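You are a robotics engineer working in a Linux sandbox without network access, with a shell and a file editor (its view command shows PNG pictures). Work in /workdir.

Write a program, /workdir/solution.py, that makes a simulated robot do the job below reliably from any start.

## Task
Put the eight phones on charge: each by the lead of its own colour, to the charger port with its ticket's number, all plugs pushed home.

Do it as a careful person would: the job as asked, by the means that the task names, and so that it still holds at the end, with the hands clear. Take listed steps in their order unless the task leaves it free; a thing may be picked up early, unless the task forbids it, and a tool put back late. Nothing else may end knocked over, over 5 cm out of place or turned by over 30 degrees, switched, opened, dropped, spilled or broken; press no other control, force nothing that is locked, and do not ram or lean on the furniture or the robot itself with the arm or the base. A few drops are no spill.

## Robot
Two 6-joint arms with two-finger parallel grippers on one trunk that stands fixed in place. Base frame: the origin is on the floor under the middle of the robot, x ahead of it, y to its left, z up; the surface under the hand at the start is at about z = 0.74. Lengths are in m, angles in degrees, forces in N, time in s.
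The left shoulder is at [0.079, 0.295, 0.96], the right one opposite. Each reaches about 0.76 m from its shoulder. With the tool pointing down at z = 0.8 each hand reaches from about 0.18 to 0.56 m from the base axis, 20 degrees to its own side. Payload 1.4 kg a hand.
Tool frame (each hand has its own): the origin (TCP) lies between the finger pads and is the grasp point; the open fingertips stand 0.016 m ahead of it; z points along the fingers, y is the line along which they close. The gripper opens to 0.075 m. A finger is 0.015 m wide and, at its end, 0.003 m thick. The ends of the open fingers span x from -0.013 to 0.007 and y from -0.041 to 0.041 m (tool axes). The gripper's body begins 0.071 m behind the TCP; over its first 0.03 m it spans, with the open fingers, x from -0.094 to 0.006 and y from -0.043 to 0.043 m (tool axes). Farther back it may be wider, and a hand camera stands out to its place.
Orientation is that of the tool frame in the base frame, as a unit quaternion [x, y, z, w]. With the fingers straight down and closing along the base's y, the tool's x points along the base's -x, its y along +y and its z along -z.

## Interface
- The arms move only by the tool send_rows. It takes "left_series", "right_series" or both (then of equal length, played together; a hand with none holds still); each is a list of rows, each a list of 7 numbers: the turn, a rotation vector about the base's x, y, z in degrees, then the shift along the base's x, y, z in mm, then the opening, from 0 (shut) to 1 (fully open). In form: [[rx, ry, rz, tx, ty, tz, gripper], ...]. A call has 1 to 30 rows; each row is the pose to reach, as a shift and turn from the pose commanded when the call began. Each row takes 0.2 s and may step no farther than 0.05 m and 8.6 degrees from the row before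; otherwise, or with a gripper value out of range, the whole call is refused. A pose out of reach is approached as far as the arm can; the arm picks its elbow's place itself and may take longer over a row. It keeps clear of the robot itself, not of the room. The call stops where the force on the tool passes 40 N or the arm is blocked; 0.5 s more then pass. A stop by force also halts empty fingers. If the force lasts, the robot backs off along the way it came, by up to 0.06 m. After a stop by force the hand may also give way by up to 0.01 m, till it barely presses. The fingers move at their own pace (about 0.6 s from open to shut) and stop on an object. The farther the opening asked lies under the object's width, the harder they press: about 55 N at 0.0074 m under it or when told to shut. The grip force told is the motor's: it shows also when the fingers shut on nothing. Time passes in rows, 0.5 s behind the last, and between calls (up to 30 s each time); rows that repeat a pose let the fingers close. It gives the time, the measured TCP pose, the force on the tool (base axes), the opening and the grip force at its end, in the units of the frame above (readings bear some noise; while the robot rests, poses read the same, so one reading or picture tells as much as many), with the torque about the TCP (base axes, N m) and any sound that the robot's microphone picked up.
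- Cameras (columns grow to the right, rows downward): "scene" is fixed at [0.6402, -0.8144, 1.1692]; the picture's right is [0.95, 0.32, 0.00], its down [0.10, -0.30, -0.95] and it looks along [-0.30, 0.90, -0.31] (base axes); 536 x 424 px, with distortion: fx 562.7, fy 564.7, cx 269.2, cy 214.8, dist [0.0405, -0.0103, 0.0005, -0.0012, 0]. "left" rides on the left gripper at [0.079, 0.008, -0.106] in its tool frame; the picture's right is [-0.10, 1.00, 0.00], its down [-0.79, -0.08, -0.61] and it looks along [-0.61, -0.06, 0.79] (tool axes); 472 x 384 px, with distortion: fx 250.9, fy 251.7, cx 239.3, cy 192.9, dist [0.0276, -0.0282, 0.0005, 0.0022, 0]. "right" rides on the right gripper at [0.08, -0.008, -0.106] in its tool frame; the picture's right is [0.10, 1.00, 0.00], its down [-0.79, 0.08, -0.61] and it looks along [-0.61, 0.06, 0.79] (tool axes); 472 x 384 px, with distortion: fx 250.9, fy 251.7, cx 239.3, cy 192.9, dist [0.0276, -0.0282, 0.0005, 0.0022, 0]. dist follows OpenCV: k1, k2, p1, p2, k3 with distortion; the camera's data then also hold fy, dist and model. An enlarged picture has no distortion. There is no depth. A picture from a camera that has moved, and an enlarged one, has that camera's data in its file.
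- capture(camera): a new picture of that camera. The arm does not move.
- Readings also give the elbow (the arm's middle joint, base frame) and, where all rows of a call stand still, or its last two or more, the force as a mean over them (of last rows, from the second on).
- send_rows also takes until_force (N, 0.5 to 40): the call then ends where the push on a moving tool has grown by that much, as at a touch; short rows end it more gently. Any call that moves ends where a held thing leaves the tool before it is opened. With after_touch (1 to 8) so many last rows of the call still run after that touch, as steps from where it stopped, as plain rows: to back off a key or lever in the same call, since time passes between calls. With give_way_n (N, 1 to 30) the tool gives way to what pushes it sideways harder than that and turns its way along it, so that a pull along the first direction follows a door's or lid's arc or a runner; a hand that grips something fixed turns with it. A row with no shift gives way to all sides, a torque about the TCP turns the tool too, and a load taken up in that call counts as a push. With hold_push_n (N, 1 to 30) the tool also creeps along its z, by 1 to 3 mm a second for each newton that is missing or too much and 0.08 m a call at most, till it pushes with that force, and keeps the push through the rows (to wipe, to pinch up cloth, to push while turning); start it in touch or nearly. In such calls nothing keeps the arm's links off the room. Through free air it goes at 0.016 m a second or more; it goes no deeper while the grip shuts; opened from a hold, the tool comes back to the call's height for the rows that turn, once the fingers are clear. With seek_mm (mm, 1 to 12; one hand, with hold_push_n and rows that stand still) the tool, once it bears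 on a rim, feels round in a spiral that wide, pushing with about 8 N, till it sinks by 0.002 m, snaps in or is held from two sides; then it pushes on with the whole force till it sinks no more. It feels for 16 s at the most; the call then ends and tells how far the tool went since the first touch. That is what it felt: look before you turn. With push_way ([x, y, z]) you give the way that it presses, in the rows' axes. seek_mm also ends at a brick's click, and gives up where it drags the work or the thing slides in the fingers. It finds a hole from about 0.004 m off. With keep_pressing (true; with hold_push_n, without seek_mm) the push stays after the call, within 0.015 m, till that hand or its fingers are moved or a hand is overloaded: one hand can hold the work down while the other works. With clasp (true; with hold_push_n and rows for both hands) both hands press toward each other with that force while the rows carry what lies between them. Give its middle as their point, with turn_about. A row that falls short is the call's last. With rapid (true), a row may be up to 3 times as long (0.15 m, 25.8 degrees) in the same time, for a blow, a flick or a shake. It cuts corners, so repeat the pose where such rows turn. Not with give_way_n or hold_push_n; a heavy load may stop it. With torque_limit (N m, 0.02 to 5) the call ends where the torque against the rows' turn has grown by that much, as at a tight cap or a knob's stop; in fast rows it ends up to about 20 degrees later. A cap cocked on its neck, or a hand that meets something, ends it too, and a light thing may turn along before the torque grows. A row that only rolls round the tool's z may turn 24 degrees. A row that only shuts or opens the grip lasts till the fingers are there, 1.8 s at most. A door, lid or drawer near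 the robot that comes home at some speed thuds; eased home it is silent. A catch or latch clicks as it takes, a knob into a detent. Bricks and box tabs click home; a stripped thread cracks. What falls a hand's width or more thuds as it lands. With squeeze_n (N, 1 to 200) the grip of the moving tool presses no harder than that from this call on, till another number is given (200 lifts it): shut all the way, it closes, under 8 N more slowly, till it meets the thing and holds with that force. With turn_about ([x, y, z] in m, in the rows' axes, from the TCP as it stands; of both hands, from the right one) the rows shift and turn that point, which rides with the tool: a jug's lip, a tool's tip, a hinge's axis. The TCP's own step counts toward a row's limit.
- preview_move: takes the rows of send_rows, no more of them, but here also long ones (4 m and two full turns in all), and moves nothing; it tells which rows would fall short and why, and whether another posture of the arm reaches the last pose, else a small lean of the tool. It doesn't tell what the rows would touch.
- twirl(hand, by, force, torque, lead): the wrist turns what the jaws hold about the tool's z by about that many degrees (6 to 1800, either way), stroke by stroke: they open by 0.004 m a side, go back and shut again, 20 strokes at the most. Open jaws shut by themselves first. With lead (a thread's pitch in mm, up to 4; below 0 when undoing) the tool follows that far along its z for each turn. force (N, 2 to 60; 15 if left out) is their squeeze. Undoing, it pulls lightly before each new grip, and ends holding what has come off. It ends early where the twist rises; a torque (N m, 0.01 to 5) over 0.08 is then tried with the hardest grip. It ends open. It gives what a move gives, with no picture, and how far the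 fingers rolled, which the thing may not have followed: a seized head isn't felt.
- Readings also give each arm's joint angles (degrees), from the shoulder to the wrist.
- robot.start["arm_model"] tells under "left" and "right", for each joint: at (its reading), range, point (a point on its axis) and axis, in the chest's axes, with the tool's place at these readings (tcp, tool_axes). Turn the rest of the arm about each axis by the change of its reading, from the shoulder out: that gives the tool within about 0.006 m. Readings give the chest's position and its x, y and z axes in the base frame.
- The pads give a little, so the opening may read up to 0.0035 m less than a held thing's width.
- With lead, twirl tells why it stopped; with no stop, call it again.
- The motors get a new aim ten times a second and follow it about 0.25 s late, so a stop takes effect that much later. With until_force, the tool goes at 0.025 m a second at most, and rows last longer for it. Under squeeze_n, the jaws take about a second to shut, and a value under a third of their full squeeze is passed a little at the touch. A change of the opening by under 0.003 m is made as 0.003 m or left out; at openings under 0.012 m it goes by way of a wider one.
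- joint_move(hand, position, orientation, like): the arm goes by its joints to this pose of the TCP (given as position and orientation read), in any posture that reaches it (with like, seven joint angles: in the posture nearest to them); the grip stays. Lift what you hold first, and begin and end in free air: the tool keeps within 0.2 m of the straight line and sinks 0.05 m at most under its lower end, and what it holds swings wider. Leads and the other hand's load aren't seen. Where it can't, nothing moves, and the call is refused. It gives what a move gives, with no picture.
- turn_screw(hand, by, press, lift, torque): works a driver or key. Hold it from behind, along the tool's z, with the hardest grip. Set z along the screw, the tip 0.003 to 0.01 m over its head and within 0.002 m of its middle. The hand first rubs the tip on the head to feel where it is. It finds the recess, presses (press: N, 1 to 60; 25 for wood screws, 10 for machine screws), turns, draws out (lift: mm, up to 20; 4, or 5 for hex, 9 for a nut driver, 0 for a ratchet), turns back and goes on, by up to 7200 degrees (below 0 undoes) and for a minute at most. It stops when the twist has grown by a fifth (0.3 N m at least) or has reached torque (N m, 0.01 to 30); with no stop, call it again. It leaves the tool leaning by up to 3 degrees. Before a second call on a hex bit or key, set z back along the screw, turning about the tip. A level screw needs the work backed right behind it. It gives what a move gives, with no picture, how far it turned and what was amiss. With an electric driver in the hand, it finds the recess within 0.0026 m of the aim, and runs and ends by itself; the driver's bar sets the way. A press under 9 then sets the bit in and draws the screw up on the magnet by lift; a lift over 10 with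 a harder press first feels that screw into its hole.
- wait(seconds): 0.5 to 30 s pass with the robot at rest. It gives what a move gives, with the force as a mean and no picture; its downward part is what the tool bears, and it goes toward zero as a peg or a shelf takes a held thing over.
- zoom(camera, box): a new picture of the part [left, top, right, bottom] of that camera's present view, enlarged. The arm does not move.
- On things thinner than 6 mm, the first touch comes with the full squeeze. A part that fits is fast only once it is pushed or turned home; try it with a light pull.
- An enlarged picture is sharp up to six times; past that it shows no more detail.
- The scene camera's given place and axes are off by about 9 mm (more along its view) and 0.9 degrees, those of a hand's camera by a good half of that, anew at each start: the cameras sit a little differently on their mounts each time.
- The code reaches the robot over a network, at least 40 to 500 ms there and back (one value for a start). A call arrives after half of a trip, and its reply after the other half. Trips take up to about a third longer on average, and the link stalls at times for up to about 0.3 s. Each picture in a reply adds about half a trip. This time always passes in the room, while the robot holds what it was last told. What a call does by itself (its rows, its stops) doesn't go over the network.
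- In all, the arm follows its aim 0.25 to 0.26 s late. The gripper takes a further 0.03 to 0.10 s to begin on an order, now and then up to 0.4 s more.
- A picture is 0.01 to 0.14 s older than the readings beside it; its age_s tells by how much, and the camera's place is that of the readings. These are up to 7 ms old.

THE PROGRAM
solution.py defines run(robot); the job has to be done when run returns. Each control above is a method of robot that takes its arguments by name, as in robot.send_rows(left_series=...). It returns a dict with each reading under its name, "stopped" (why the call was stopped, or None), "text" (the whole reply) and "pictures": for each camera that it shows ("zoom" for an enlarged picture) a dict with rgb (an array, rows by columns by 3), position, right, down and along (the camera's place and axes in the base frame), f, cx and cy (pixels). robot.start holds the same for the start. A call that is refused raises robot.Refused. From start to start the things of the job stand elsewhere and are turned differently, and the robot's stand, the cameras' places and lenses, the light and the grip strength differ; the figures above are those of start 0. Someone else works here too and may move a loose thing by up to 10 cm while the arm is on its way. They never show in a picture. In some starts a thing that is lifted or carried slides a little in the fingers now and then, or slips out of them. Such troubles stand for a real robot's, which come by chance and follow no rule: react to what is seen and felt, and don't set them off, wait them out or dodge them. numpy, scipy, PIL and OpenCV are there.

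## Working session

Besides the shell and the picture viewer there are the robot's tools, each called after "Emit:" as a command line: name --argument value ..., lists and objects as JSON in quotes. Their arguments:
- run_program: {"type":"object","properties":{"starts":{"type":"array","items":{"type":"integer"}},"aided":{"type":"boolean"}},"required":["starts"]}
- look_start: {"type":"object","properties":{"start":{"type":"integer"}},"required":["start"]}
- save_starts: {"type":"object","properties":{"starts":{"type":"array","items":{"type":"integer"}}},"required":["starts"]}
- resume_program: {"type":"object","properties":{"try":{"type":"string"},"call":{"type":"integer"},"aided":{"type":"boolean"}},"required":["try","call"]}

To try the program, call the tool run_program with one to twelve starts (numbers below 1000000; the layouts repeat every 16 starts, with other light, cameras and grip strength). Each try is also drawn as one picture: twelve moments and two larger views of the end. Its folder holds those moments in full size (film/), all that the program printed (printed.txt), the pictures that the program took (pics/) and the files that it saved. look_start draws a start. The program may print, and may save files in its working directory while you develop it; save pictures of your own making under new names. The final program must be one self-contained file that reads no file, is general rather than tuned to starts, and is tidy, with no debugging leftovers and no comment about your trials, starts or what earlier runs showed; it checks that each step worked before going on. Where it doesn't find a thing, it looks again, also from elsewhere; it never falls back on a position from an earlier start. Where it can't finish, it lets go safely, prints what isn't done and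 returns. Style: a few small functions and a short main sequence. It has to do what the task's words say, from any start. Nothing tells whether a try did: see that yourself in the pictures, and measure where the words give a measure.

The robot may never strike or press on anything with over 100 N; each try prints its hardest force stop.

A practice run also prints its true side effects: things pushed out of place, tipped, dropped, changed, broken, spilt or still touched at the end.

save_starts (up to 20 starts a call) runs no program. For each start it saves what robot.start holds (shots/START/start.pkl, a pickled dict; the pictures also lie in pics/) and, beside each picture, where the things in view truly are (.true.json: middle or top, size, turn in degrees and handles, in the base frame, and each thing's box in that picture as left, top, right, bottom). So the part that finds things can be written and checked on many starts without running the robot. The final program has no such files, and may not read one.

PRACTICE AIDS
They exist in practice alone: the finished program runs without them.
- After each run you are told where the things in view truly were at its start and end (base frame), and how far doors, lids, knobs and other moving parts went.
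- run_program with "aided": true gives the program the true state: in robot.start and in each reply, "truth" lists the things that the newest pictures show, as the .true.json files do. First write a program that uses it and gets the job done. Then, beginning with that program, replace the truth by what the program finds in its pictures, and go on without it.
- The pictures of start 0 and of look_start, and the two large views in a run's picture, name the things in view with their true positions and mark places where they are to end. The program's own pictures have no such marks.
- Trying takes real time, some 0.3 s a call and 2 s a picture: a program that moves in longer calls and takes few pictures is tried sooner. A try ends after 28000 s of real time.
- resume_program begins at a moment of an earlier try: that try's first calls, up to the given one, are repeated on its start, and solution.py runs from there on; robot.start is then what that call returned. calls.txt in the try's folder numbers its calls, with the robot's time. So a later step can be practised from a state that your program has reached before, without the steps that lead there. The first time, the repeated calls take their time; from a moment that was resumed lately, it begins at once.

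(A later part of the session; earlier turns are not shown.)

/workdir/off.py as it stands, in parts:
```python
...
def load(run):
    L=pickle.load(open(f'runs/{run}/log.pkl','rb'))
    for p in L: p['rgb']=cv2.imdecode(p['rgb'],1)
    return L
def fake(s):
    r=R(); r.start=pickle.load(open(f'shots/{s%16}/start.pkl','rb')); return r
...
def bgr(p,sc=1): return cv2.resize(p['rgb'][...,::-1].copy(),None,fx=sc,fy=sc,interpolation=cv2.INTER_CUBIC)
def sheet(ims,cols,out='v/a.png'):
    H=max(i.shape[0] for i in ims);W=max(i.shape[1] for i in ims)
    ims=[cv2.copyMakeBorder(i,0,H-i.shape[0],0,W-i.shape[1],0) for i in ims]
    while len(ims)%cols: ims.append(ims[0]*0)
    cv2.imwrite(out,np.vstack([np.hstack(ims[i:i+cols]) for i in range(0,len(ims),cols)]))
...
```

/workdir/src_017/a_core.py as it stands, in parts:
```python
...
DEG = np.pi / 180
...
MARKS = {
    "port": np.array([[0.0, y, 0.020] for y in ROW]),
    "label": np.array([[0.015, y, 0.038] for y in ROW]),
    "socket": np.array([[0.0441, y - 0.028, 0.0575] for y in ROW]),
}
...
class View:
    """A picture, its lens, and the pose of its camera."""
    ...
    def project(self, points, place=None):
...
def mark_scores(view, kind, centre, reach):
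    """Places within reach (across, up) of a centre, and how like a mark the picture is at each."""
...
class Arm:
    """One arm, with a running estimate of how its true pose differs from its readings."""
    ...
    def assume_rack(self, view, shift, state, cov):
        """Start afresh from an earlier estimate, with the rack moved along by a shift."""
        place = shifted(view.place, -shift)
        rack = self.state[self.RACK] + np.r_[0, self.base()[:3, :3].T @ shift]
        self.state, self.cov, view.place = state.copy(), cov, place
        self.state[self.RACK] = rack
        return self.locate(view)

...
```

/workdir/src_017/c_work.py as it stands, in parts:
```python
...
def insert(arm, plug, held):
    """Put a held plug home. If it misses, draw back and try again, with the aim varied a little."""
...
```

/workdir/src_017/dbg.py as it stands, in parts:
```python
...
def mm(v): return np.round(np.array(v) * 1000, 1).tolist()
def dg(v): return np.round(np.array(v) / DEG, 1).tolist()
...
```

Emit:
run_program --starts '[32,35,39,40,41,33,34,38]'

```text
start 32: the program ran to its end; ended at 855 s after 647 calls; force stops 0; side effects: none; picture: runs/017_start32/film.png
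truly, at the start (base frame, m): red charging lead middle [0.295, 0.291, 0.743]; red wide plug middle [0.373, 0.329, 0.745], turned -76.0 degrees; red slim plug middle [0.381, 0.29, 0.745], turned -77.0 degrees; yellow charging lead middle [0.359, 0.176, 0.742]; yellow wide plug middle [0.446, 0.183, 0.745], turned -99.0 degrees; yellow slim plug middle [0.439, 0.144, 0.744], turned -99.0 degrees; blue charging lead middle [0.274, 0.461, 0.742]; blue wide plug middle [0.358, 0.437, 0.745], turned -120.0 degrees; blue slim plug middle [0.337, 0.403, 0.744], turned -119.0 degrees; white charging lead middle [0.343, 0.011, 0.742]; white wide plug middle [0.429, 0.022, 0.745], turned -96.0 degrees; white slim plug middle [0.424, -0.017, 0.744], turned -96.0 degrees; green charging lead middle [0.379, 0.292, 0.742]; green wide plug middle [0.465, 0.305, 0.745], turned -95.0 degrees; green slim plug middle [0.461, 0.265, 0.744], turned -95.0 degrees; pink charging lead middle [0.376, 0.092, 0.742]
truly, at the end (base frame, m): red charging lead middle [0.455, 0.392, 0.782]; red wide plug middle [0.504, 0.344, 0.761], turned -90.0 degrees; red slim plug middle [0.547, 0.398, 0.798], turned -90.0 degrees; yellow charging lead middle [0.457, 0.311, 0.777]; yellow wide plug middle [0.504, 0.262, 0.76], turned -90.0 degrees; yellow slim plug middle [0.547, 0.316, 0.798], turned -90.0 degrees; blue charging lead middle [0.464, 0.323, 0.772]; blue wide plug middle [0.504, 0.426, 0.76], turned -89.0 degrees; blue slim plug middle [0.547, 0.234, 0.798], turned -90.0 degrees; white charging lead middle [0.461, 0.095, 0.771]; white wide plug middle [0.504, 0.017, 0.76], turned -91.0 degrees; white slim plug middle [0.547, 0.152, 0.797], turned -90.0 degrees; green charging lead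 middle [0.471, 0.114, 0.771]; green wide plug middle [0.504, 0.18, 0.76], turned -89.0 degrees; green slim plug middle [0.547, 0.07, 0.798], turned -90.0 degrees; pink charging lead middle [0.45, 0.03, 0.77]
tries 0 moves 6

start 35: the program ran to its end; ended at 857 s after 647 calls; force stops 0; side effects: none; picture: runs/017_start35/film.png
truly, at the start (base frame, m): red charging lead middle [0.287, 0.333, 0.743]; red wide plug middle [0.371, 0.359, 0.745], turned -86.0 degrees; red slim plug middle [0.372, 0.319, 0.745], turned -86.0 degrees; yellow charging lead middle [0.366, 0.184, 0.742]; yellow wide plug middle [0.453, 0.192, 0.745], turned -98.0 degrees; yellow slim plug middle [0.446, 0.152, 0.744], turned -98.0 degrees; blue charging lead middle [0.302, 0.434, 0.742]; blue wide plug middle [0.388, 0.44, 0.745], turned -99.0 degrees; blue slim plug middle [0.381, 0.401, 0.744], turned -99.0 degrees; white charging lead middle [0.296, 0.025, 0.742]; white wide plug middle [0.382, 0.042, 0.745], turned -92.0 degrees; white slim plug middle [0.38, 0.002, 0.744], turned -91.0 degrees; green charging lead middle [0.381, 0.316, 0.742]; green wide plug middle [0.466, 0.336, 0.745], turned -90.0 degrees; green slim plug middle [0.465, 0.296, 0.744], turned -90.0 degrees; pink charging lead middle [0.388, 0.063, 0.742]
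truly, at the end (base frame, m): red charging lead middle [0.456, 0.393, 0.779]; red wide plug middle [0.504, 0.344, 0.76], turned -91.0 degrees; red slim plug middle [0.547, 0.398, 0.798], turned -90.0 degrees; yellow charging lead middle [0.455, 0.31, 0.779]; yellow wide plug middle [0.504, 0.262, 0.76], turned -90.0 degrees; yellow slim plug middle [0.547, 0.316, 0.798], turned -90.0 degrees; blue charging lead middle [0.465, 0.323, 0.772]; blue wide plug middle [0.504, 0.426, 0.76], turned -89.0 degrees; blue slim plug middle [0.547, 0.234, 0.798], turned -90.0 degrees; white charging lead middle [0.466, 0.093, 0.768]; white wide plug middle [0.504, 0.017, 0.76], turned -90.0 degrees; white slim plug middle [0.547, 0.152, 0.798], turned -90.0 degrees; green charging lead middle [0.468, 0.115, 0.778]; green wide plug middle [0.504, 0.18, 0.76], turned -90.0 degrees; green slim plug middle [0.547, 0.07, 0.797], turned -90.0 degrees; pink charging lead middle [0.451, 0.039, 0.772]
tries 1 moves 5

start 39: the program ran to its end; ended at 2866 s after 1552 calls; force stops 0; side effects: none; picture: runs/017_start39/film.png
truly, at the start (base frame, m): red charging lead middle [0.311, 0.274, 0.742]; red wide plug middle [0.392, 0.307, 0.745], turned -81.0 degrees; red slim plug middle [0.397, 0.267, 0.744], turned -81.0 degrees; yellow charging lead middle [0.324, 0.091, 0.742]; yellow wide plug middle [0.399, 0.136, 0.745], turned -72.0 degrees; yellow slim plug middle [0.41, 0.098, 0.744], turned -72.0 degrees; blue charging lead middle [0.319, 0.412, 0.742]; blue wide plug middle [0.403, 0.392, 0.745], turned -117.0 degrees; blue slim plug middle [0.384, 0.357, 0.744], turned -117.0 degrees; white charging lead middle [0.262, -0.024, 0.744]; white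 wide plug middle [0.344, -0.029, 0.745], turned -109.0 degrees; white slim plug middle [0.341, -0.067, 0.744], turned -107.0 degrees; green charging lead middle [0.243, 0.194, 0.742]; green wide plug middle [0.33, 0.198, 0.745], turned -100.0 degrees; green slim plug middle [0.322, 0.159, 0.744], turned -100.0 degrees; pink charging lead middle [0.259, 0.03, 0.744]
truly, at the end (base frame, m): red charging lead middle [0.401, 0.333, 0.789]; red wide plug middle [0.454, 0.295, 0.76], turned -93.0 degrees; red slim plug middle [0.497, 0.348, 0.798], turned -90.0 degrees; yellow charging lead middle [0.407, 0.262, 0.775]; yellow wide plug middle [0.454, 0.212, 0.76], turned -90.0 degrees; yellow slim plug middle [0.497, 0.266, 0.798], turned -90.0 degrees; blue charging lead middle [0.414, 0.275, 0.779]; blue wide plug middle [0.454, 0.376, 0.76], turned -89.0 degrees; blue slim plug middle [0.497, 0.184, 0.798], turned -90.0 degrees; white charging lead middle [0.439, -0.034, 0.753]; white wide plug middle [0.453, -0.032, 0.761], turned -97.0 degrees; white slim plug middle [0.405, -0.102, 0.746], turned 159.0 degrees; green charging lead middle [0.417, 0.075, 0.756]; green wide plug middle [0.454, 0.141, 0.746], turned -175.0 degrees; green slim plug middle [0.405, 0.17, 0.744], turned 174.0 degrees; pink charging lead middle [0.441, -0.011, 0.769]
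Not done: the charger end of the lead for phone 5 from the left isn't home.
Not done: the phone end of the lead for phone 5 from the left isn't home.
Not done: the phone end of the lead for phone 4 from the left isn't home.
tries 45 moves 12

start 40: the program ran to its end; ended at 1311 s after 744 calls; force stops 0; side effects: none; picture: runs/017_start40/film.png
truly, at the start (base frame, m): red charging lead middle [0.257, 0.302, 0.742]; red wide plug middle [0.344, 0.308, 0.745], turned -99.0 degrees; red slim plug middle [0.336, 0.269, 0.744], turned -99.0 degrees; yellow charging lead middle [0.301, 0.188, 0.745]; yellow wide plug middle [0.39, 0.159, 0.745], turned -123.0 degrees; yellow slim plug middle [0.335, 0.104, 0.744], turned -141.0 degrees; blue charging lead middle [0.34, 0.348, 0.742]; blue wide plug middle [0.409, 0.399, 0.745], turned -64.0 degrees; blue slim plug middle [0.426, 0.362, 0.744], turned -64.0 degrees; white charging lead middle [0.26, -0.028, 0.742]; white wide plug middle [0.347, -0.018, 0.745], turned -97.0 degrees; white slim plug middle [0.341, -0.058, 0.744], turned -97.0 degrees; green charging lead middle [0.304, 0.218, 0.742]; green wide plug middle [0.389, 0.235, 0.745], turned -90.0 degrees; green slim plug middle [0.387, 0.196, 0.744], turned -92.0 degrees; pink charging lead middle [0.336, 0.014, 0.742]
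truly, at the end (base frame, m): red charging lead middle [0.429, 0.287, 0.794]; red wide plug middle [0.454, 0.294, 0.76], turned -90.0 degrees; red slim plug middle [0.497, 0.348, 0.798], turned -89.0 degrees; yellow charging lead middle [0.408, 0.263, 0.774]; yellow wide plug middle [0.454, 0.213, 0.76], turned -91.0 degrees; yellow slim plug middle [0.497, 0.266, 0.797], turned -90.0 degrees; blue charging lead middle [0.426, 0.28, 0.788]; blue wide plug middle [0.454, 0.376, 0.76], turned -89.0 degrees; blue slim plug middle [0.497, 0.185, 0.798], turned 88.0 degrees; white charging lead middle [0.412, 0.044, 0.771]; white wide plug middle [0.454, -0.034, 0.76], turned -90.0 degrees; white slim plug middle [0.497, 0.102, 0.797], turned -90.0 degrees; green charging lead middle [0.422, 0.063, 0.77]; green wide plug middle [0.454, 0.13, 0.76], turned -89.0 degrees; green slim plug middle [0.497, 0.02, 0.798], turned -90.0 degrees; pink charging lead middle [0.399, -0.018, 0.771]
tries 3 moves 7

start 41: the program ran to its end; ended at 1778 s after 1180 calls; force stops 0; side effects: none; picture: runs/017_start41/film.png
truly, at the start (base frame, m): red charging lead middle [0.238, 0.357, 0.742]; red wide plug middle [0.323, 0.377, 0.745], turned -90.0 degrees; red slim plug middle [0.321, 0.337, 0.744], turned -90.0 degrees; yellow charging lead middle [0.325, 0.249, 0.742]; yellow wide plug middle [0.41, 0.231, 0.745], turned -115.0 degrees; yellow slim plug middle [0.392, 0.195, 0.744], turned -115.0 degrees; blue charging lead middle [0.3, 0.506, 0.742]; blue wide plug middle [0.384, 0.485, 0.745], turned -117.0 degrees; blue slim plug middle [0.365, 0.45, 0.744], turned -117.0 degrees; white charging lead middle [0.34, 0.055, 0.742]; white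 wide plug middle [0.426, 0.07, 0.745], turned -93.0 degrees; white slim plug middle [0.423, 0.03, 0.744], turned -93.0 degrees; green charging lead middle [0.355, 0.337, 0.742]; green wide plug middle [0.423, 0.385, 0.745], turned -107.0 degrees; green slim plug middle [0.41, 0.347, 0.744], turned -107.0 degrees; pink charging lead middle [0.265, 0.117, 0.742]
truly, at the end (base frame, m): red charging lead middle [0.406, 0.445, 0.781]; red wide plug middle [0.454, 0.395, 0.76], turned -93.0 degrees; red slim plug middle [0.497, 0.448, 0.798], turned -90.0 degrees; yellow charging lead middle [0.408, 0.361, 0.771]; yellow wide plug middle [0.454, 0.312, 0.76], turned -90.0 degrees; yellow slim plug middle [0.497, 0.366, 0.797], turned -90.0 degrees; blue charging lead middle [0.414, 0.374, 0.776]; blue wide plug middle [0.454, 0.476, 0.76], turned -90.0 degrees; blue slim plug middle [0.497, 0.284, 0.798], turned -91.0 degrees; white charging lead middle [0.405, 0.146, 0.771]; white wide plug middle [0.454, 0.066, 0.759], turned 90.0 degrees; white slim plug middle [0.497, 0.202, 0.797], turned 90.0 degrees; green charging lead middle [0.445, 0.151, 0.769]; green wide plug middle [0.454, 0.23, 0.761], turned -89.0 degrees; green slim plug middle [0.497, 0.121, 0.797], turned -91.0 degrees; pink charging lead middle [0.399, 0.08, 0.773]
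tries 13 moves 18

start 33: the program ran to its end; ended at 1460 s after 1011 calls; force stops 0; side effects: none; picture: runs/017_start33/film.png
truly, at the start (base frame, m): red charging lead middle [0.339, 0.297, 0.742]; red wide plug middle [0.426, 0.306, 0.745], turned -97.0 degrees; red slim plug middle [0.42, 0.266, 0.744], turned -97.0 degrees; yellow charging lead middle [0.378, 0.129, 0.742]; yellow wide plug middle [0.466, 0.129, 0.745], turned -103.0 degrees; yellow slim plug middle [0.455, 0.09, 0.744], turned -103.0 degrees; blue charging lead middle [0.298, 0.31, 0.744]; blue wide plug middle [0.353, 0.372, 0.745], turned -60.0 degrees; blue slim plug middle [0.38, 0.343, 0.745], turned -56.0 degrees; white charging lead middle [0.324, -0.046, 0.742]; white wide plug middle [0.409, -0.026, 0.745], turned -90.0 degrees; white slim plug middle [0.408, -0.066, 0.744], turned -90.0 degrees; green charging lead middle [0.295, 0.15, 0.743]; green wide plug middle [0.382, 0.161, 0.745], turned -96.0 degrees; green slim plug middle [0.376, 0.121, 0.745], turned -95.0 degrees; pink charging lead middle [0.376, 0.01, 0.742]
truly, at the end (base frame, m): red charging lead middle [0.455, 0.342, 0.783]; red wide plug middle [0.504, 0.294, 0.76], turned -90.0 degrees; red slim plug middle [0.547, 0.348, 0.798], turned -90.0 degrees; yellow charging lead middle [0.466, 0.208, 0.794]; yellow wide plug middle [0.504, 0.211, 0.76], turned -88.0 degrees; yellow slim plug middle [0.547, 0.266, 0.798], turned -90.0 degrees; blue charging lead middle [0.465, 0.275, 0.781]; blue wide plug middle [0.504, 0.376, 0.76], turned -90.0 degrees; blue slim plug middle [0.547, 0.184, 0.798], turned -90.0 degrees; white charging lead middle [0.463, 0.045, 0.769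]; white wide plug middle [0.504, -0.034, 0.76], turned -92.0 degrees; white slim plug middle [0.547, 0.102, 0.798], turned -90.0 degrees; green charging lead middle [0.478, 0.114, 0.78]; green wide plug middle [0.504, 0.131, 0.761], turned -92.0 degrees; green slim plug middle [0.547, 0.021, 0.797], turned -90.0 degrees; pink charging lead middle [0.449, -0.021, 0.771]
tries 17 moves 8

start 34: the program ran to its end; ended at 978 s after 772 calls; force stops 0; side effects: none; picture: runs/017_start34/film.png
truly, at the start (base frame, m): red charging lead middle [0.369, 0.278, 0.742]; red wide plug middle [0.453, 0.301, 0.745], turned -88.0 degrees; red slim plug middle [0.454, 0.261, 0.744], turned -88.0 degrees; yellow charging lead middle [0.31, 0.141, 0.742]; yellow wide plug middle [0.397, 0.133, 0.745], turned -109.0 degrees; yellow slim plug middle [0.382, 0.095, 0.744], turned -109.0 degrees; blue charging lead middle [0.373, 0.378, 0.742]; blue wide plug middle [0.46, 0.384, 0.745], turned -99.0 degrees; blue slim plug middle [0.452, 0.344, 0.744], turned -99.0 degrees; white charging lead middle [0.35, -0.027, 0.742]; white wide plug middle [0.437, -0.028, 0.745], turned -103.0 degrees; white slim plug middle [0.426, -0.066, 0.744], turned -103.0 degrees; green charging lead middle [0.379, 0.166, 0.742]; green wide plug middle [0.462, 0.168, 0.745], turned -91.0 degrees; green slim plug middle [0.46, 0.128, 0.744], turned -91.0 degrees; pink charging lead middle [0.36, 0.043, 0.742]
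truly, at the end (base frame, m): red charging lead middle [0.451, 0.315, 0.776]; red wide plug middle [0.504, 0.294, 0.76], turned -90.0 degrees; red slim plug middle [0.547, 0.348, 0.798], turned -90.0 degrees; yellow charging lead middle [0.454, 0.26, 0.779]; yellow wide plug middle [0.504, 0.212, 0.759], turned -90.0 degrees; yellow slim plug middle [0.547, 0.266, 0.798], turned -90.0 degrees; blue charging lead middle [0.464, 0.273, 0.772]; blue wide plug middle [0.504, 0.376, 0.76], turned -89.0 degrees; blue slim plug middle [0.547, 0.184, 0.798], turned -90.0 degrees; white charging lead middle [0.464, 0.039, 0.774]; white wide plug middle [0.504, -0.034, 0.76], turned -90.0 degrees; white slim plug middle [0.547, 0.102, 0.798], turned -90.0 degrees; green charging lead middle [0.449, 0.069, 0.773]; green wide plug middle [0.504, 0.13, 0.76], turned -90.0 degrees; green slim plug middle [0.547, 0.02, 0.798], turned -90.0 degrees; pink charging lead middle [0.449, -0.006, 0.777]
tries 0 moves 11

start 38: the program ran to its end; ended at 81 s after 60 calls; force stops 0; side effects: none; picture: runs/017_start38/film.png
truly, at the start (base frame, m): red charging lead middle [0.34, 0.235, 0.742]; red wide plug middle [0.398, 0.3, 0.745], turned -54.0 degrees; red slim plug middle [0.42, 0.265, 0.744], turned -56.0 degrees; yellow charging lead middle [0.366, 0.126, 0.742]; yellow wide plug middle [0.452, 0.138, 0.745], turned -95.0 degrees; yellow slim plug middle [0.447, 0.098, 0.744], turned -95.0 degrees; blue charging lead middle [0.382, 0.391, 0.742]; blue wide plug middle [0.468, 0.397, 0.745], turned -99.0 degrees; blue slim plug middle [0.461, 0.357, 0.744], turned -99.0 degrees; white charging lead middle [0.287, -0.047, 0.742]; white wide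 plug middle [0.372, -0.026, 0.745], turned -89.0 degrees; white slim plug middle [0.371, -0.066, 0.744], turned -89.0 degrees; green charging lead middle [0.331, 0.203, 0.744]; green wide plug middle [0.421, 0.212, 0.745], turned -93.0 degrees; green slim plug middle [0.409, 0.173, 0.744], turned -94.0 degrees; pink charging lead middle [0.336, 0.018, 0.742]
truly, at the end (base frame, m): red charging lead middle [0.34, 0.235, 0.742]; red wide plug middle [0.398, 0.3, 0.745], turned -54.0 degrees; red slim plug middle [0.42, 0.265, 0.744], turned -56.0 degrees; yellow charging lead middle [0.366, 0.126, 0.742]; yellow wide plug middle [0.452, 0.138, 0.745], turned -95.0 degrees; yellow slim plug middle [0.447, 0.098, 0.744], turned -95.0 degrees; blue charging lead middle [0.382, 0.391, 0.742]; blue wide plug middle [0.468, 0.397, 0.745], turned -99.0 degrees; blue slim plug middle [0.461, 0.357, 0.744], turned -99.0 degrees; white wide plug middle [0.372, -0.026, 0.745], turned -89.0 degrees; white slim plug middle [0.371, -0.066, 0.744], turned -89.0 degrees; green charging lead middle [0.331, 0.203, 0.744]; green wide plug middle [0.421, 0.212, 0.745], turned -93.0 degrees; green slim plug middle [0.409, 0.173, 0.744], turned -94.0 degrees; pink charging lead middle [0.336, 0.018, 0.742]; pink wide plug middle [0.413, 0.058, 0.745], turned -76.0 degrees
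Not done: the work had to stop (the charger wasn't found).
```

```bash
cd /workdir; python3 summ.py 017_start32 017_start35 017_start34 017_start40 017_start33 017_start41; python3 -c "
from off import *
L=load('017_start38'); ims=[]
for p in L:
    if 'n' in p and p['side']:
        im=bgr(p,0.8)[::-1,::-1].copy(); cv2.putText(im,f\"{p['n']} {p['side']}\",(3,12),0,.45,(0,255,255)); ims.append(im)
print(len(ims)); sheet(ims[:10],5)"; head -c 600 runs/017_start38/notes.txt
```

```text
## 017_start32
 bluW pinW whiW (purW) oraW [157] whiS>purW:1.1 S.89 H1.0 L1.0 w11.9 PUT(-98,-175,-21,r0)
 purW (oraS) (purS>oraS:1.0) [202] pinS S.84 <BACK purS True> H1.0 L.98 w11.7 PUT(-97,-213,-15,r0)
 (oraS) (purS>oraS:1.0) [222] pinS S.85 <BACK purS True> H1.0 L.98 w11.7 PUT(-100,-268,-40,r0)
 oraS [270] whiS>purS:1.0 S.84 H.94 L.89 w11.7 PUT(-107,-223,-75,r0)
 purS pinS:1.5 redW:1.6 redS:1.5 [405] greW>yelW:2.1 S.87 H1.0 L1.0 w15.8 PUT(-97,149,-5,r0)
[419] greS>yelW:1.6 S.88 H.96 L.97 w11.9 PUT(-97,87,-15,r0)
 yelW:0.6 yelS greW (bluS) greS bluS whiS INSPECT 0.3 0.8 0.8 0.5 0.4 0.3 0.3 0.3 0.4 0.3 0.2 -0.6 -0.2 -0.6 -0.9 -0.8
## 017_start35
 bluW whiW (purW) pinW purW [162] whiS>pinS:1.0 S.86 H1.0 L1.0 w11.9 PUT(-97,-133,-15,r0)
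 pinS [207] purS>oraW:1.1 S.89 H1.0 L.99 w11.9 PUT(-99,-256,-28,r0)
 oraW oraS [280] whiS>purS:1.0 S.88 H.78 L.95 w11.6 PUT(-47,-140,0,r0)
 purS [326] greW>yelW:2.1 S.89 H.98 L.97 dn[3.2,-0.9,1.3] w15.7 PUT(-97,160,-0,r0)
[341] greS>yelW:1.6 S.76 C.88
[341] bluS>redW:1.1 S.89 H1.0 L.94 w11.9 PUT(-99,244,-30,r0)
 redW redS yelW:1.1 yelS greW bluS [537] greS S.89 G20/0/0.018 H1.0 L.9 w11.9 PUT(-67,123,75,r0)
 whiS greS:0.3 INSPECT 0.5 0.5 0.6 0.6 0.7 0.6 0.8 0.6 0.4 0.5 0.3 0.4 0.4 0.2 0.4 0.1
## 017_start34
 bluW redW yelW pinW whiW (purW) oraW [218] greS>greW:0.6 S.88 H1.0 L1.0 w11.8 PUT(-97,37,-15,r0)
 (greW:0.6) [233] bluS>redS:1.0 S.83 <BACK greW False> H1.0 L1.0 w15.8 h.97 h.97 P20!
[264] redS>bluS:1.0 S.85 H1.0 L1.0 w11.8 PUT(-97,198,-11,r0)
 bluS redS yelS [366] pinS>greS:1.0 S.82 H1.0 L1.0 w11.8 PUT(-98,-54,-17,r0)
 greS [412] pinS>whiS:1.0 S.77 C.91 H.8 L.81 w11.8 PUT(-97,-63,-15,r0)
 (whiS) purW [459] pinS>whiS:1.0 S.79 C.91 H.85 L.98 w11.8 PUT(-99,-66,-30,r0)
[474] whiS S.86 H1.0 L1.0 w11.8 PUT(-98,-155,-23,r0)
[489] pinS S.9 H.93 L1.0 w11.8 PUT(-104,-121,-60,r0)
 whiS pinS [566] oraS>purS:1.0 S.87 H1.0 L1.0 w11.8 PUT(-97,-293,-15,r0)
[580] purS S.88 H1.0 L1.0 w11.8 PUT(-51,-329,-45,r0) <[594] ['heard: pop']>
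INSPECT 0.3 0.5 0.5 0.3 0.2 -0.1 0.4 0.5 0.7 0.8 0.8 0.6 0.3 <oraW MISSING 0.19 d-0.3 y-0.0>
[620] purS>oraW:1.1 S.86 H1.0 L.98 w11.8 PUT(-97,-233,-15,r0)
 (oraW) [632] purS>oraW:1.1 S.89 H1.0 L.93 w11.8 PUT(-102,-260,-50,r0)
 oraW purS oraS INSPECT 0.7 0.8 0.9 0.7 0.3 -0.1 0.4 0.6 1.8 1.8 1.9 1.5 0.6 0.6 0.9 0.8
## 017_start40
[41] bluS>bluW S.88 H1.0 L1.0 w11.7 PUT(-110,343,90,r0)
[53] bluW S.82 H1.0 L.99 dn[1.0,0.5,3.8] w15.6 h.95 h.96 P20!
 redW redS pinW whiW (purW) oraW [230] whiS>purW:1.1 S.87 H.95 L.94 w11.7 PUT(-99,-166,-28,r0)
 (purW) [245] whiS>purW:1.1 S.84 H.99 L1.0 w11.7 PUT(-99,-146,-30,r0)
 (purW) [263] whiS>purW:1.1 S.86 H.99 L1.0 w11.7 PUT(-99,-156,-30,r0)
 (purW) [281] whiS>purW:1.1 S.86 H.99 L1.0 w11.7 PUT(-99,-156,-30,r0)
[299] purW S.89 H1.0 L1.0 w15.6 h1.0 [315]short h1.0 P20!
 pinS (purS) [358] oraS S.87 H.97 L.95 w0.0
[373] oraS:0.3 S.88 C1.0
[373] purS S.88 <BACK oraS False> H.98 L.91 w0.0
[389] oraS:0.6 S.87 C.98
[389] purS S.88 <BACK oraS False> H.84 L.82 w11.7 h.94 h.98 P20!
 purS:1.5 [451] greW>yelW:2.1 S.91 H1.0 L1.0 w15.6 PUT(-97,173,15,r0)
[466] greS>yelW:1.6 S.89 H1.0 L1.0 w11.7 PUT(-97,129,-2,r0)
 yelW:1.1 yelS greW [567] bluS S.92 H1.0 L1.0 w11.7 h.84 h.8 P5[6.7,-0.2,11.0] h.67 PUT(-47,77,-15,r0) <it sits badly in the fingers>
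[596] greS S.89 H.97~6 L.97 w11.7 h.78 h.9 P26[6.8,-5.0,5.0] h.98 P22!
 whiS [675] bluS:0.3 S.81 C1.0^4 G10/0/0.018 H1.0^3 G0/0/0.018 H.96 L.94 w11.7 h.93 h.92 P20!
INSPECT 0.5 0.3 0.3 0.1 0.1 -0.6 0.1 0.2 0.7 0.3 0.3 0.3 0.6 0.6 0.6 0.6
## 017_start33
 bluW (pinW) [68] yelW S.88 <BACK pinW False> H1.0 L1.0 w15.8 h.9 h.92 P17!
 whiW (purW) oraW [159] bluS>redW:1.1 S.89 H.95 L.96 w11.8 PUT(-97,277,-15,r0)
 redW [204] bluS>redS:1.0 S.87 H1.0 L.97~13 w11.8 PUT(-97,277,-15,r0)
 (redS) [219] bluS>redS:1.0 S.88 H1.0 L1.0 w11.8 PUT(-99,254,-30,r0)
 redS [264] whiS>purW:1.1 S.87 H.95 L.94 w11.8 PUT(-98,-166,-28,r0)
 (purW) [280] whiS>purW:1.1 S.84 H.98 L1.0 w11.8 PUT(-97,-123,-15,r0)
 purW [329] oraS S.86 H1.0 L1.0 w11.8 PUT(-98,-294,-17,r0)
[343] purS S.43 C.9^-2
 (whiS>pinS:1.0) [343] oraS>purS:1.0 S.88 H.95 L1.0 w11.8 PUT(-101,-339,-44,r0)
 purS [393] oraS S.89 G15/180/0.008 H.84 L.71~5 w12.1 PUT(-60,-247,90,r0)
[408] oraS:0.3 S.82 C.85 G0/0/0.018 H.83^4 G10/0/0.018 H.83 L.78 w11.8 PUT(-60,-217,90,r0)
[428] oraS:0.6 S.9 C1.0^4 G10/0/0.018 H.96 L.97 w11.8 h.79 h1.0 P20!
 (yelW:1.6) [458] whiS>pinS:1.0 S.89 <BACK yelW False> H1.0 L1.0 w15.8 h.92 h.93 P20!
 yelS [521] greW S.57 C.19~14 <it wasn't found>
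[539] greW:0.4 S.57 C.18~15 <it wasn't found>
[556] greW:0.7 S.57 C.13~14 S.59 C.19~14 S.58 C.26~14 <it wasn't found>
[575] greW:1.0 S.57 C.17~15 <it wasn't found>
[592] greW:1.3 S.57 C.17~14 <it wasn't found>
[609] greW:1.6 S.57 C.17~14 S.57 C.28~14 <it wasn't found>
[627] greW:1.9 S.59 C.16~14 <it wasn't found>
[644] greW:2.2 S.58 C.17~14 <it wasn't found>
[661] greW:2.5 S.58 C.15~14 S.58 C.28~14 <it wasn't found>
[679] whiS>pinS:2.5 S.88 H.95 L.9 w11.8 PUT(-81,-209,-45,r0)
 pinS:1.5 [722] greW:2.8 S.57 C.17~13 <it wasn't found>
 whiS:3.0 [769] greW:3.1 S.57 C.17~15 <it wasn't found>
 (bluS:3.0) [787] greW:3.4 S.58 C.19~14 S.58 C.3~14 <it wasn't found>
[807] greW:3.7 S.6 C.18~15 S.57 C.29~14 <it wasn't found>
[825] greW:4.0 S.58 C.15~14 S.58 C.28~14 <it wasn't found>
[843] greW:4.3 S.58 C.16~14 <it wasn't found>
 bluS:4.5 [888] greW:4.6 S.76 C.57 S.75 C.74 H.66 L.79~2 dn[-0.4,0.1,4.6] w15.8 h.63 h.87 P26[4.2,2.7,6.3] h.99 P24! <[948] ['stopped in row 3 : the held thing left the tool> <stopped in row 3 : the held thing left the tool>
 greS INSPECT 0.4 0.5 0.5 0.3 1.8 1.3 1.5 2.0 0.2 -0.2 0.3 0.2 0.5 -0.0 -0.1 0.4
## 017_start41
 bluW pinW (whiW) purW (greW>redW:1.1) [131] pinS>whiW:1.1 S.88 H.97 L.97 w11.7 PUT(-99,-86,-30,r0)
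 whiW [177] whiS>pinS:1.0 S.83 H1.0 L1.0 w11.7 PUT(-97,-130,-2,r0)
 (pinS) [191] purS>oraW:1.1 S.86 H1.0 L1.0 w11.7 PUT(-98,-256,-26,r0)
[208] oraW S.9 H1.0 H1.0 L1.0 w16.0 h.9 [229]short h.92 P20!
[243] whiS>purS:1.0 S.78 C.68 H.89^-2 L.88~5 w11.7 PUT(-137,-243,-75,r0) <[261] ['heard: pop']>
INSPECT 0.3 0.3 0.2 <purW MISSING 0.23 d-0.6 y0.7> 0.4
 purW:0.6 (purS) [301] oraS S.89 <BACK purS True> H1.0 L1.0 w11.7 PUT(-100,-299,-43,r0)
 oraS purS [376] pinS:1.5 S.76 C.59 S.7 C.89 H.84 L.88~2 w12.4 h.77 <[395] ['heard: pop, thud']> h.13 <it sits badly in the fingers>
INSPECT 0.3 0.3 <whiW MISSING 0.24 d-0.8 y-1.6> -0.5 0.9 0.7 0.9
[413] pinS>whiW:1.1 S.88 C1.0 H1.0 L1.0 w11.7 PUT(-99,-86,-30,r0)
[427] whiW S.74 C1.0
[427] pinS>whiW:1.1 S.89 C1.0 H1.0 L1.0 w11.7 PUT(-101,-89,-45,r0)
[453] whiW S.81 G30/0/0.042 H.69~6^6 G30/0/0.042 H.77 <out of reach>
[473] whiW:0.9 S.82 C.83 H.9~5^5 G30/0/0.042 H.89 L.76 w0.3 PUT(-10,-61,78,r0)
[495] whiW:1.2 S.85 C.82^2 G30/0/0.042 H.86^2 G30/0/0.042 H.85 L.75 w1.7 PUT(-59,-57,84,r0)
[516] whiW:1.5 S.86 C1.0 H1.0^3 L1.0 w17.3 PUT(-61,-57,94,r0)
[533] whiW:1.8 S.86 C.99 H1.0^3 L1.0 w17.2 PUT(-61,-57,96,r0)
[550] bluS>redW:2.1 S.83 H1.0 L1.0 w11.7 PUT(-98,235,-25,r0)
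 (greW>redW:1.1) [565] bluS>redW:2.1 S.89 H1.0 L.97 w11.7 PUT(-103,229,-58,r0)
[581] greW>redW:1.1 S.88 H1.0 L1.0 w15.8 PUT(-110,313,90,r0)
[595] redW:1.1 S.89 G20/0/0.018 H1.0 L1.0 w16.2 PUT(-141,249,45,r0)
[609] redW:1.4 S.87 C1.0 G20/0/0.018 H1.0 L1.0 w16.0 PUT(-154,281,60,r0)
[624] greS>yelW:1.6 S.87 H1.0 L.97 w11.7 PUT(-110,97,-90,r0)
 (yelW:1.1) [638] greW>yelW:2.1 S.86 H1.0 L1.0 w15.8 PUT(-98,256,25,r0)
[654] greS>yelW:1.6 S.89 H1.0 L.97 w11.7 PUT(-110,97,-90,r0)
 (yelW:1.1) [668] greS>yelW:1.6 S.89 H1.0 L.92 w11.7 PUT(-110,97,-90,r0)
 (yelW:1.1) [684] greS>yelW:1.6 S.87 H1.0 L.96 w11.7 PUT(-110,97,-90,r0)
 yelW:1.1 [729] yelS>greW:1.1 S.88 H1.0 L1.0 w11.9 PUT(-97,77,-15,r0)
 (greW) [743] redW:1.7 S.86 C.97 G10/0/0.018 H1.0 L1.0 w16.0 PUT(-87,293,15,r0)
[760] redW:2.0 S.88 C.88
 (yelS>greW:1.1) (greW>redW:2.0) [760] whiW:2.1 S.87 C.99 H1.0^3 L1.0 w17.3 PUT(-62,-57,97,r0)
[783] whiW:2.4 S.86 C.99 H1.0^3 L.98 w17.2 PUT(-62,-57,96,r0)
[800] greW>redW:2.5 S.88 H1.0 L1.0 w15.8 PUT(-97,192,7,r0)
[815] redW:1.5 S.86 C.96
[815] yelS>greW:1.1 S.89 <BACK redW False> H1.0 L1.0 w15.8 h.95 h.82 P20!
 redS yelS [907] greW S.9 H.98 L.97 dn[3.1,0.5,1.9] w15.6 h.94 h.98 P22!
[937] bluS S.91 H1.0 G20/0/0.018 H1.0 L1.0 w11.7 PUT(-84,219,-60,r0)
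 bluS:0.3 [986] whiW:2.7 S.87 C.98
[986] pinS>whiW:3.2 S.9 C1.0 H1.0 L1.0 w11.7 PUT(-99,-86,-30,r0)
[1004] whiW:2.2 S.86 C.97 H.99^3 L1.0 w16.0 h.79 h.9 P20!
 greS [1065] whiS S.42 C.32 S.87 G10/0/0.018 H.91 L.96 w11.9 PUT(-47,-203,-15,r0)
 pinS:0.3 whiS:0.3 INSPECT 1.8 0.9 2.3 1.7 0.3 0.4 0.9 0.5 0.4 0.5 0.6 0.0 -0.5 0.5 0.6 0.6
25
```

View /workdir/v/a.png

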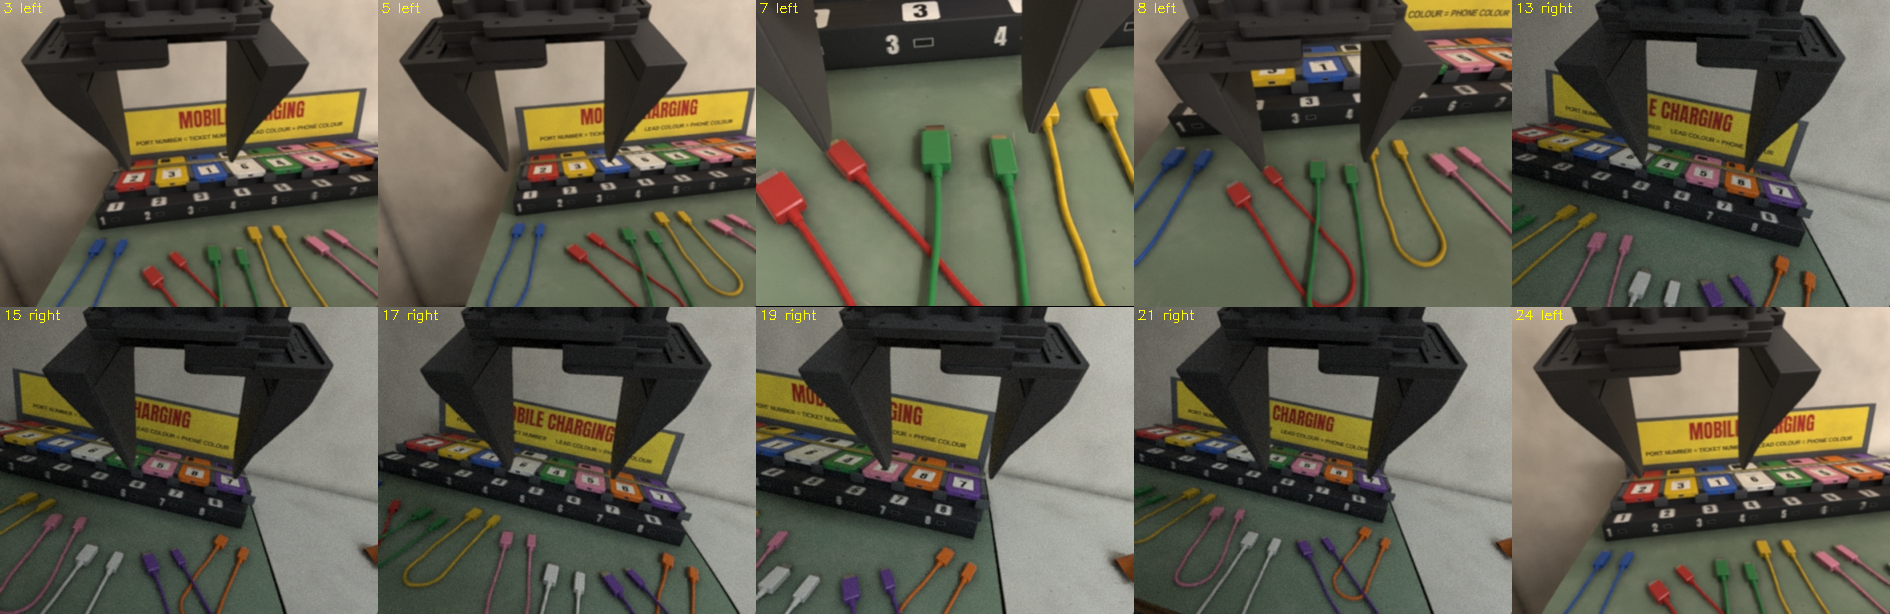

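```bash
cd /workdir; cat > t2.py <<'E'
from off import *
L=load('017_start38'); rob=fake(38)
for p in L:
    if p.get('side')=='right' and p['n']<23:
        a=Arm(rob,'right'); a.joints=p['joints']; a.state=p['state'].copy(); state,cov=a.state.copy(),a.cov
        view=View(p,p['place']); end=MARKS['label'][-1]
        ahead = np.r_[view.place[:2, 3] + [0.32, 0.03], end[2]]
        spots, scores = mark_scores(view, "label", ahead, (0.08, 0.16))
        best=spots[np.unravel_index(scores.argmax(), scores.shape)]
        shifts = best - MARKS["label"]; px=view.project(best)
        n=a.assume_rack(view, min(shifts, key=np.linalg.norm), state, cov)
        print(p['n'],round(float(scores.max()),2),px.round(),n,dg(a.state[:6]),[ [round(float(mark_scores(view,k,m,(0.004,0.004))[1].max()),2) for m in MARKS[k][3:]] for k in MARKS])
E
python3 t2.py; python3 - <<'E'
import cv2,sys
sys.path.insert(0,'/workdir')
import os; os.chdir('/workdir')
from off import *
L=load('017_start38'); p=[p for p in L if p.get('n')==17][0]
cv2.imwrite('v/a.png',bgr(p,2.5)[::-1,::-1][300:])
E
```

```text
13 0.91 [206. 125.] 1 [0.0, 0.0, 0.0, 0.0, -0.0, 0.0] [[0.21, 0.16, 0.18, 0.72, 0.16], [-0.02, 0.21, 0.24, 0.93, 0.33], [0.49, 0.35, 0.42, 0.71, 0.77]]
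15 0.88 [202. 138.] 1 [0.0, 0.0, 0.0, 0.0, -0.0, 0.0] [[0.15, 0.2, 0.19, 0.24, 0.7], [0.14, -0.08, 0.26, 0.18, 0.93], [0.51, 0.66, 0.45, 0.24, 0.71]]
17 0.87 [227. 142.] 1 [0.0, 0.0, 0.0, 0.0, -0.0, -0.0] [[0.18, 0.27, 0.62, 0.28, 0.25], [0.19, 0.19, 0.92, 0.2, -0.02], [0.62, 0.28, 0.85, 0.68, 0.65]]
19 0.87 [238. 129.] 1 [0.0, 0.0, 0.0, 0.0, -0.0, -0.0] [[0.19, 0.15, 0.16, 0.19, 0.73], [-0.07, 0.17, 0.25, 0.14, 0.91], [0.3, 0.47, 0.32, 0.45, 0.41]]
21 0.88 [236. 154.] 1 [0.0, 0.0, 0.0, 0.0, -0.0, -0.0] [[0.23, 0.12, 0.13, 0.59, 0.12], [-0.07, 0.18, 0.08, 0.9, 0.32], [0.36, 0.73, 0.62, 0.77, 0.77]]
```

View /workdir/v/a.png

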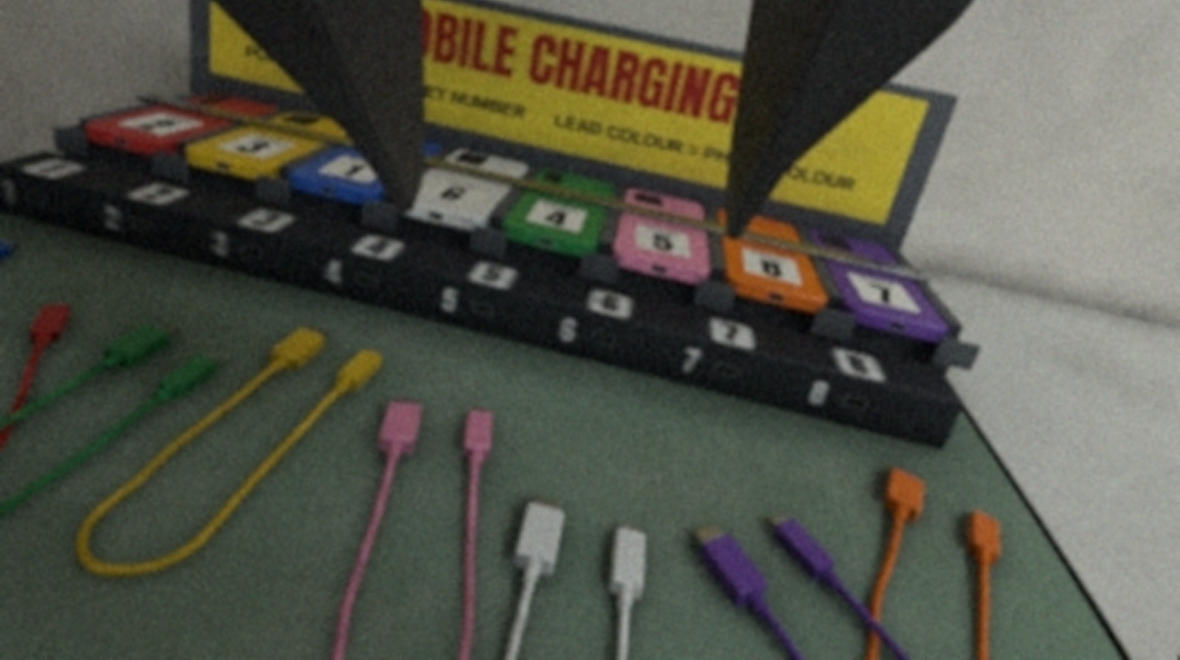

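```bash
cd /workdir; cat >> t2.py <<'E'
        out=[]
        for m in MARKS['label']:
            sp,sc=mark_scores(view,'label',m,(0.04,0.04)); i=np.unravel_index(sc.argmax(),sc.shape); out.append((round(float(sc.max()),2),*np.int32(mm((sp[i]-m)[:2])).tolist()))
        print('    ',out)
E
python3 t2.py | grep '^  '
```

```text
     [(0.26, 34, -40), (0.33, -26, -40), (0.35, -26, 40), (0.35, 3, -39), (0.38, 17, 31), (0.87, 24, 4), (0.93, 0, 0), (0.87, -22, 3)]
     [(0.0, 14, -15), (0.3, 28, -12), (0.64, -38, -31), (0.35, -22, -15), (0.4, 2, -38), (0.47, 6, 7), (0.88, 26, 5), (0.93, 0, 0)]
     [(0.28, -4, 5), (0.33, -22, 9), (0.38, 26, 12), (0.44, 22, 33), (0.85, 29, 7), (0.92, 0, 0), (0.92, -25, 2), (0.61, -40, 12)]
     [(0.0, -40, -40), (0.0, 4, 31), (0.24, 38, -31), (0.3, -14, 20), (0.33, 17, 21), (0.52, 40, 32), (0.78, 21, 12), (0.91, 0, 0)]
     [(0.3, 28, -15), (0.36, -15, -12), (0.33, -21, 17), (0.4, 26, -40), (0.54, 13, 9), (0.81, 30, 9), (0.9, 0, 0), (0.94, -28, 0)]
```

```bash
cd /workdir; python3 - <<'E'
from off import *
import glob
for r in sorted(glob.glob('runs/01[67]_*')):
    L=pickle.load(open(r+'/log.pkl','rb')); o=[]
    for s in('left','right'):
        P=[p for p in L if p.get('side')==s and 'state' in p]; st=P[-1]['state']
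        im=cv2.imdecode(P[0]['rgb'],1).astype(np.float32); g=im.mean(2); nz=np.median(np.abs(g-cv2.GaussianBlur(g,(0,0),2)))
        o.append(f"{dg(st[1:6])} yaw {st[15]/DEG:.1f} b{g.mean():.0f} n{nz:.1f}")
    print(r[5:],*o)
E
```

```text
016_start16 [-0.1, 0.7, 2.7, 0.2, -1.2] yaw 0.1 b83 n1.5 [0.3, 0.6, -1.5, -2.1, -1.5] yaw 0.4 b85 n1.4
016_start17 [-0.0, 0.1, 0.9, -0.2, 0.5] yaw 0.0 b63 n1.0 [-0.0, 0.5, 1.3, 0.8, 5.5] yaw -0.3 b91 n1.2
016_start18 [-0.1, 0.9, 1.1, 2.0, 1.5] yaw 0.6 b105 n1.3 [0.2, -0.0, -0.9, -0.1, 2.2] yaw 0.1 b83 n1.2
016_start19 [-0.2, 0.6, 2.0, 0.0, 2.9] yaw 0.1 b94 n1.5 [0.2, 0.7, 2.0, -0.7, -1.3] yaw 0.2 b82 n1.3
016_start20 [0.1, 0.5, -1.3, -0.5, 1.0] yaw -0.1 b85 n1.2 [0.3, 0.3, -3.6, -0.8, -4.8] yaw 0.1 b84 n1.4
016_start23 [-0.1, -0.0, -3.7, -0.4, 2.2] yaw -0.0 b82 n1.2 [0.2, -0.1, -0.2, 1.3, 0.5] yaw -0.5 b80 n1.8
016_start25 [0.6, 0.2, 0.2, -1.3, 1.0] yaw -0.4 b78 n1.6 [0.5, 0.5, 2.5, -1.5, 0.6] yaw 0.4 b79 n1.9
016_start31 [-0.1, 0.3, 0.4, -0.3, -0.3] yaw -0.0 b103 n1.1 [0.1, -0.1, -0.5, 0.8, -2.5] yaw -0.3 b80 n1.9
017_start32 [0.1, 0.6, 2.6, 0.2, -0.7] yaw 0.1 b84 n1.0 [0.4, 0.2, -1.3, -2.1, -0.6] yaw 0.6 b79 n1.3
017_start33 [0.3, -0.0, 0.8, -0.2, -0.1] yaw 0.1 b88 n1.0 [0.1, 0.2, 1.2, 1.3, 0.8] yaw -0.4 b88 n1.4
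017_start34 [-0.1, 0.8, 1.1, 2.0, 1.1] yaw 0.6 b87 n2.3 [0.2, 0.1, -1.1, -0.1, 2.5] yaw 0.0 b78 n1.1
017_start35 [-0.0, 0.5, 2.0, -0.2, 2.9] yaw 0.1 b115 n1.1 [0.2, 0.6, 2.0, -0.6, -1.0] yaw 0.1 b112 n2.2
017_start38 [-0.4, 0.1, 1.5, 0.4, -0.6] yaw 0.1 b93 n1.1 [-0.0, -0.0, 0.0, -0.0, -0.0] yaw -0.0 b79 n2.2
017_start39 [-0.1, -0.0, -3.8, -0.5, 2.0] yaw 0.0 b75 n1.5 [0.6, -0.0, -0.3, 1.6, 0.7] yaw -0.5 b77 n2.0
017_start40 [-0.3, 0.8, 0.2, -2.0, -3.5] yaw -0.6 b92 n1.0 [0.0, 0.3, 1.5, 0.3, 2.6] yaw -0.1 b75 n1.0
017_start41 [0.3, 0.4, 0.1, -1.2, 1.1] yaw -0.4 b85 n1.4 [0.4, 0.3, 2.3, -1.1, 0.6] yaw 0.4 b95 n1.2
```

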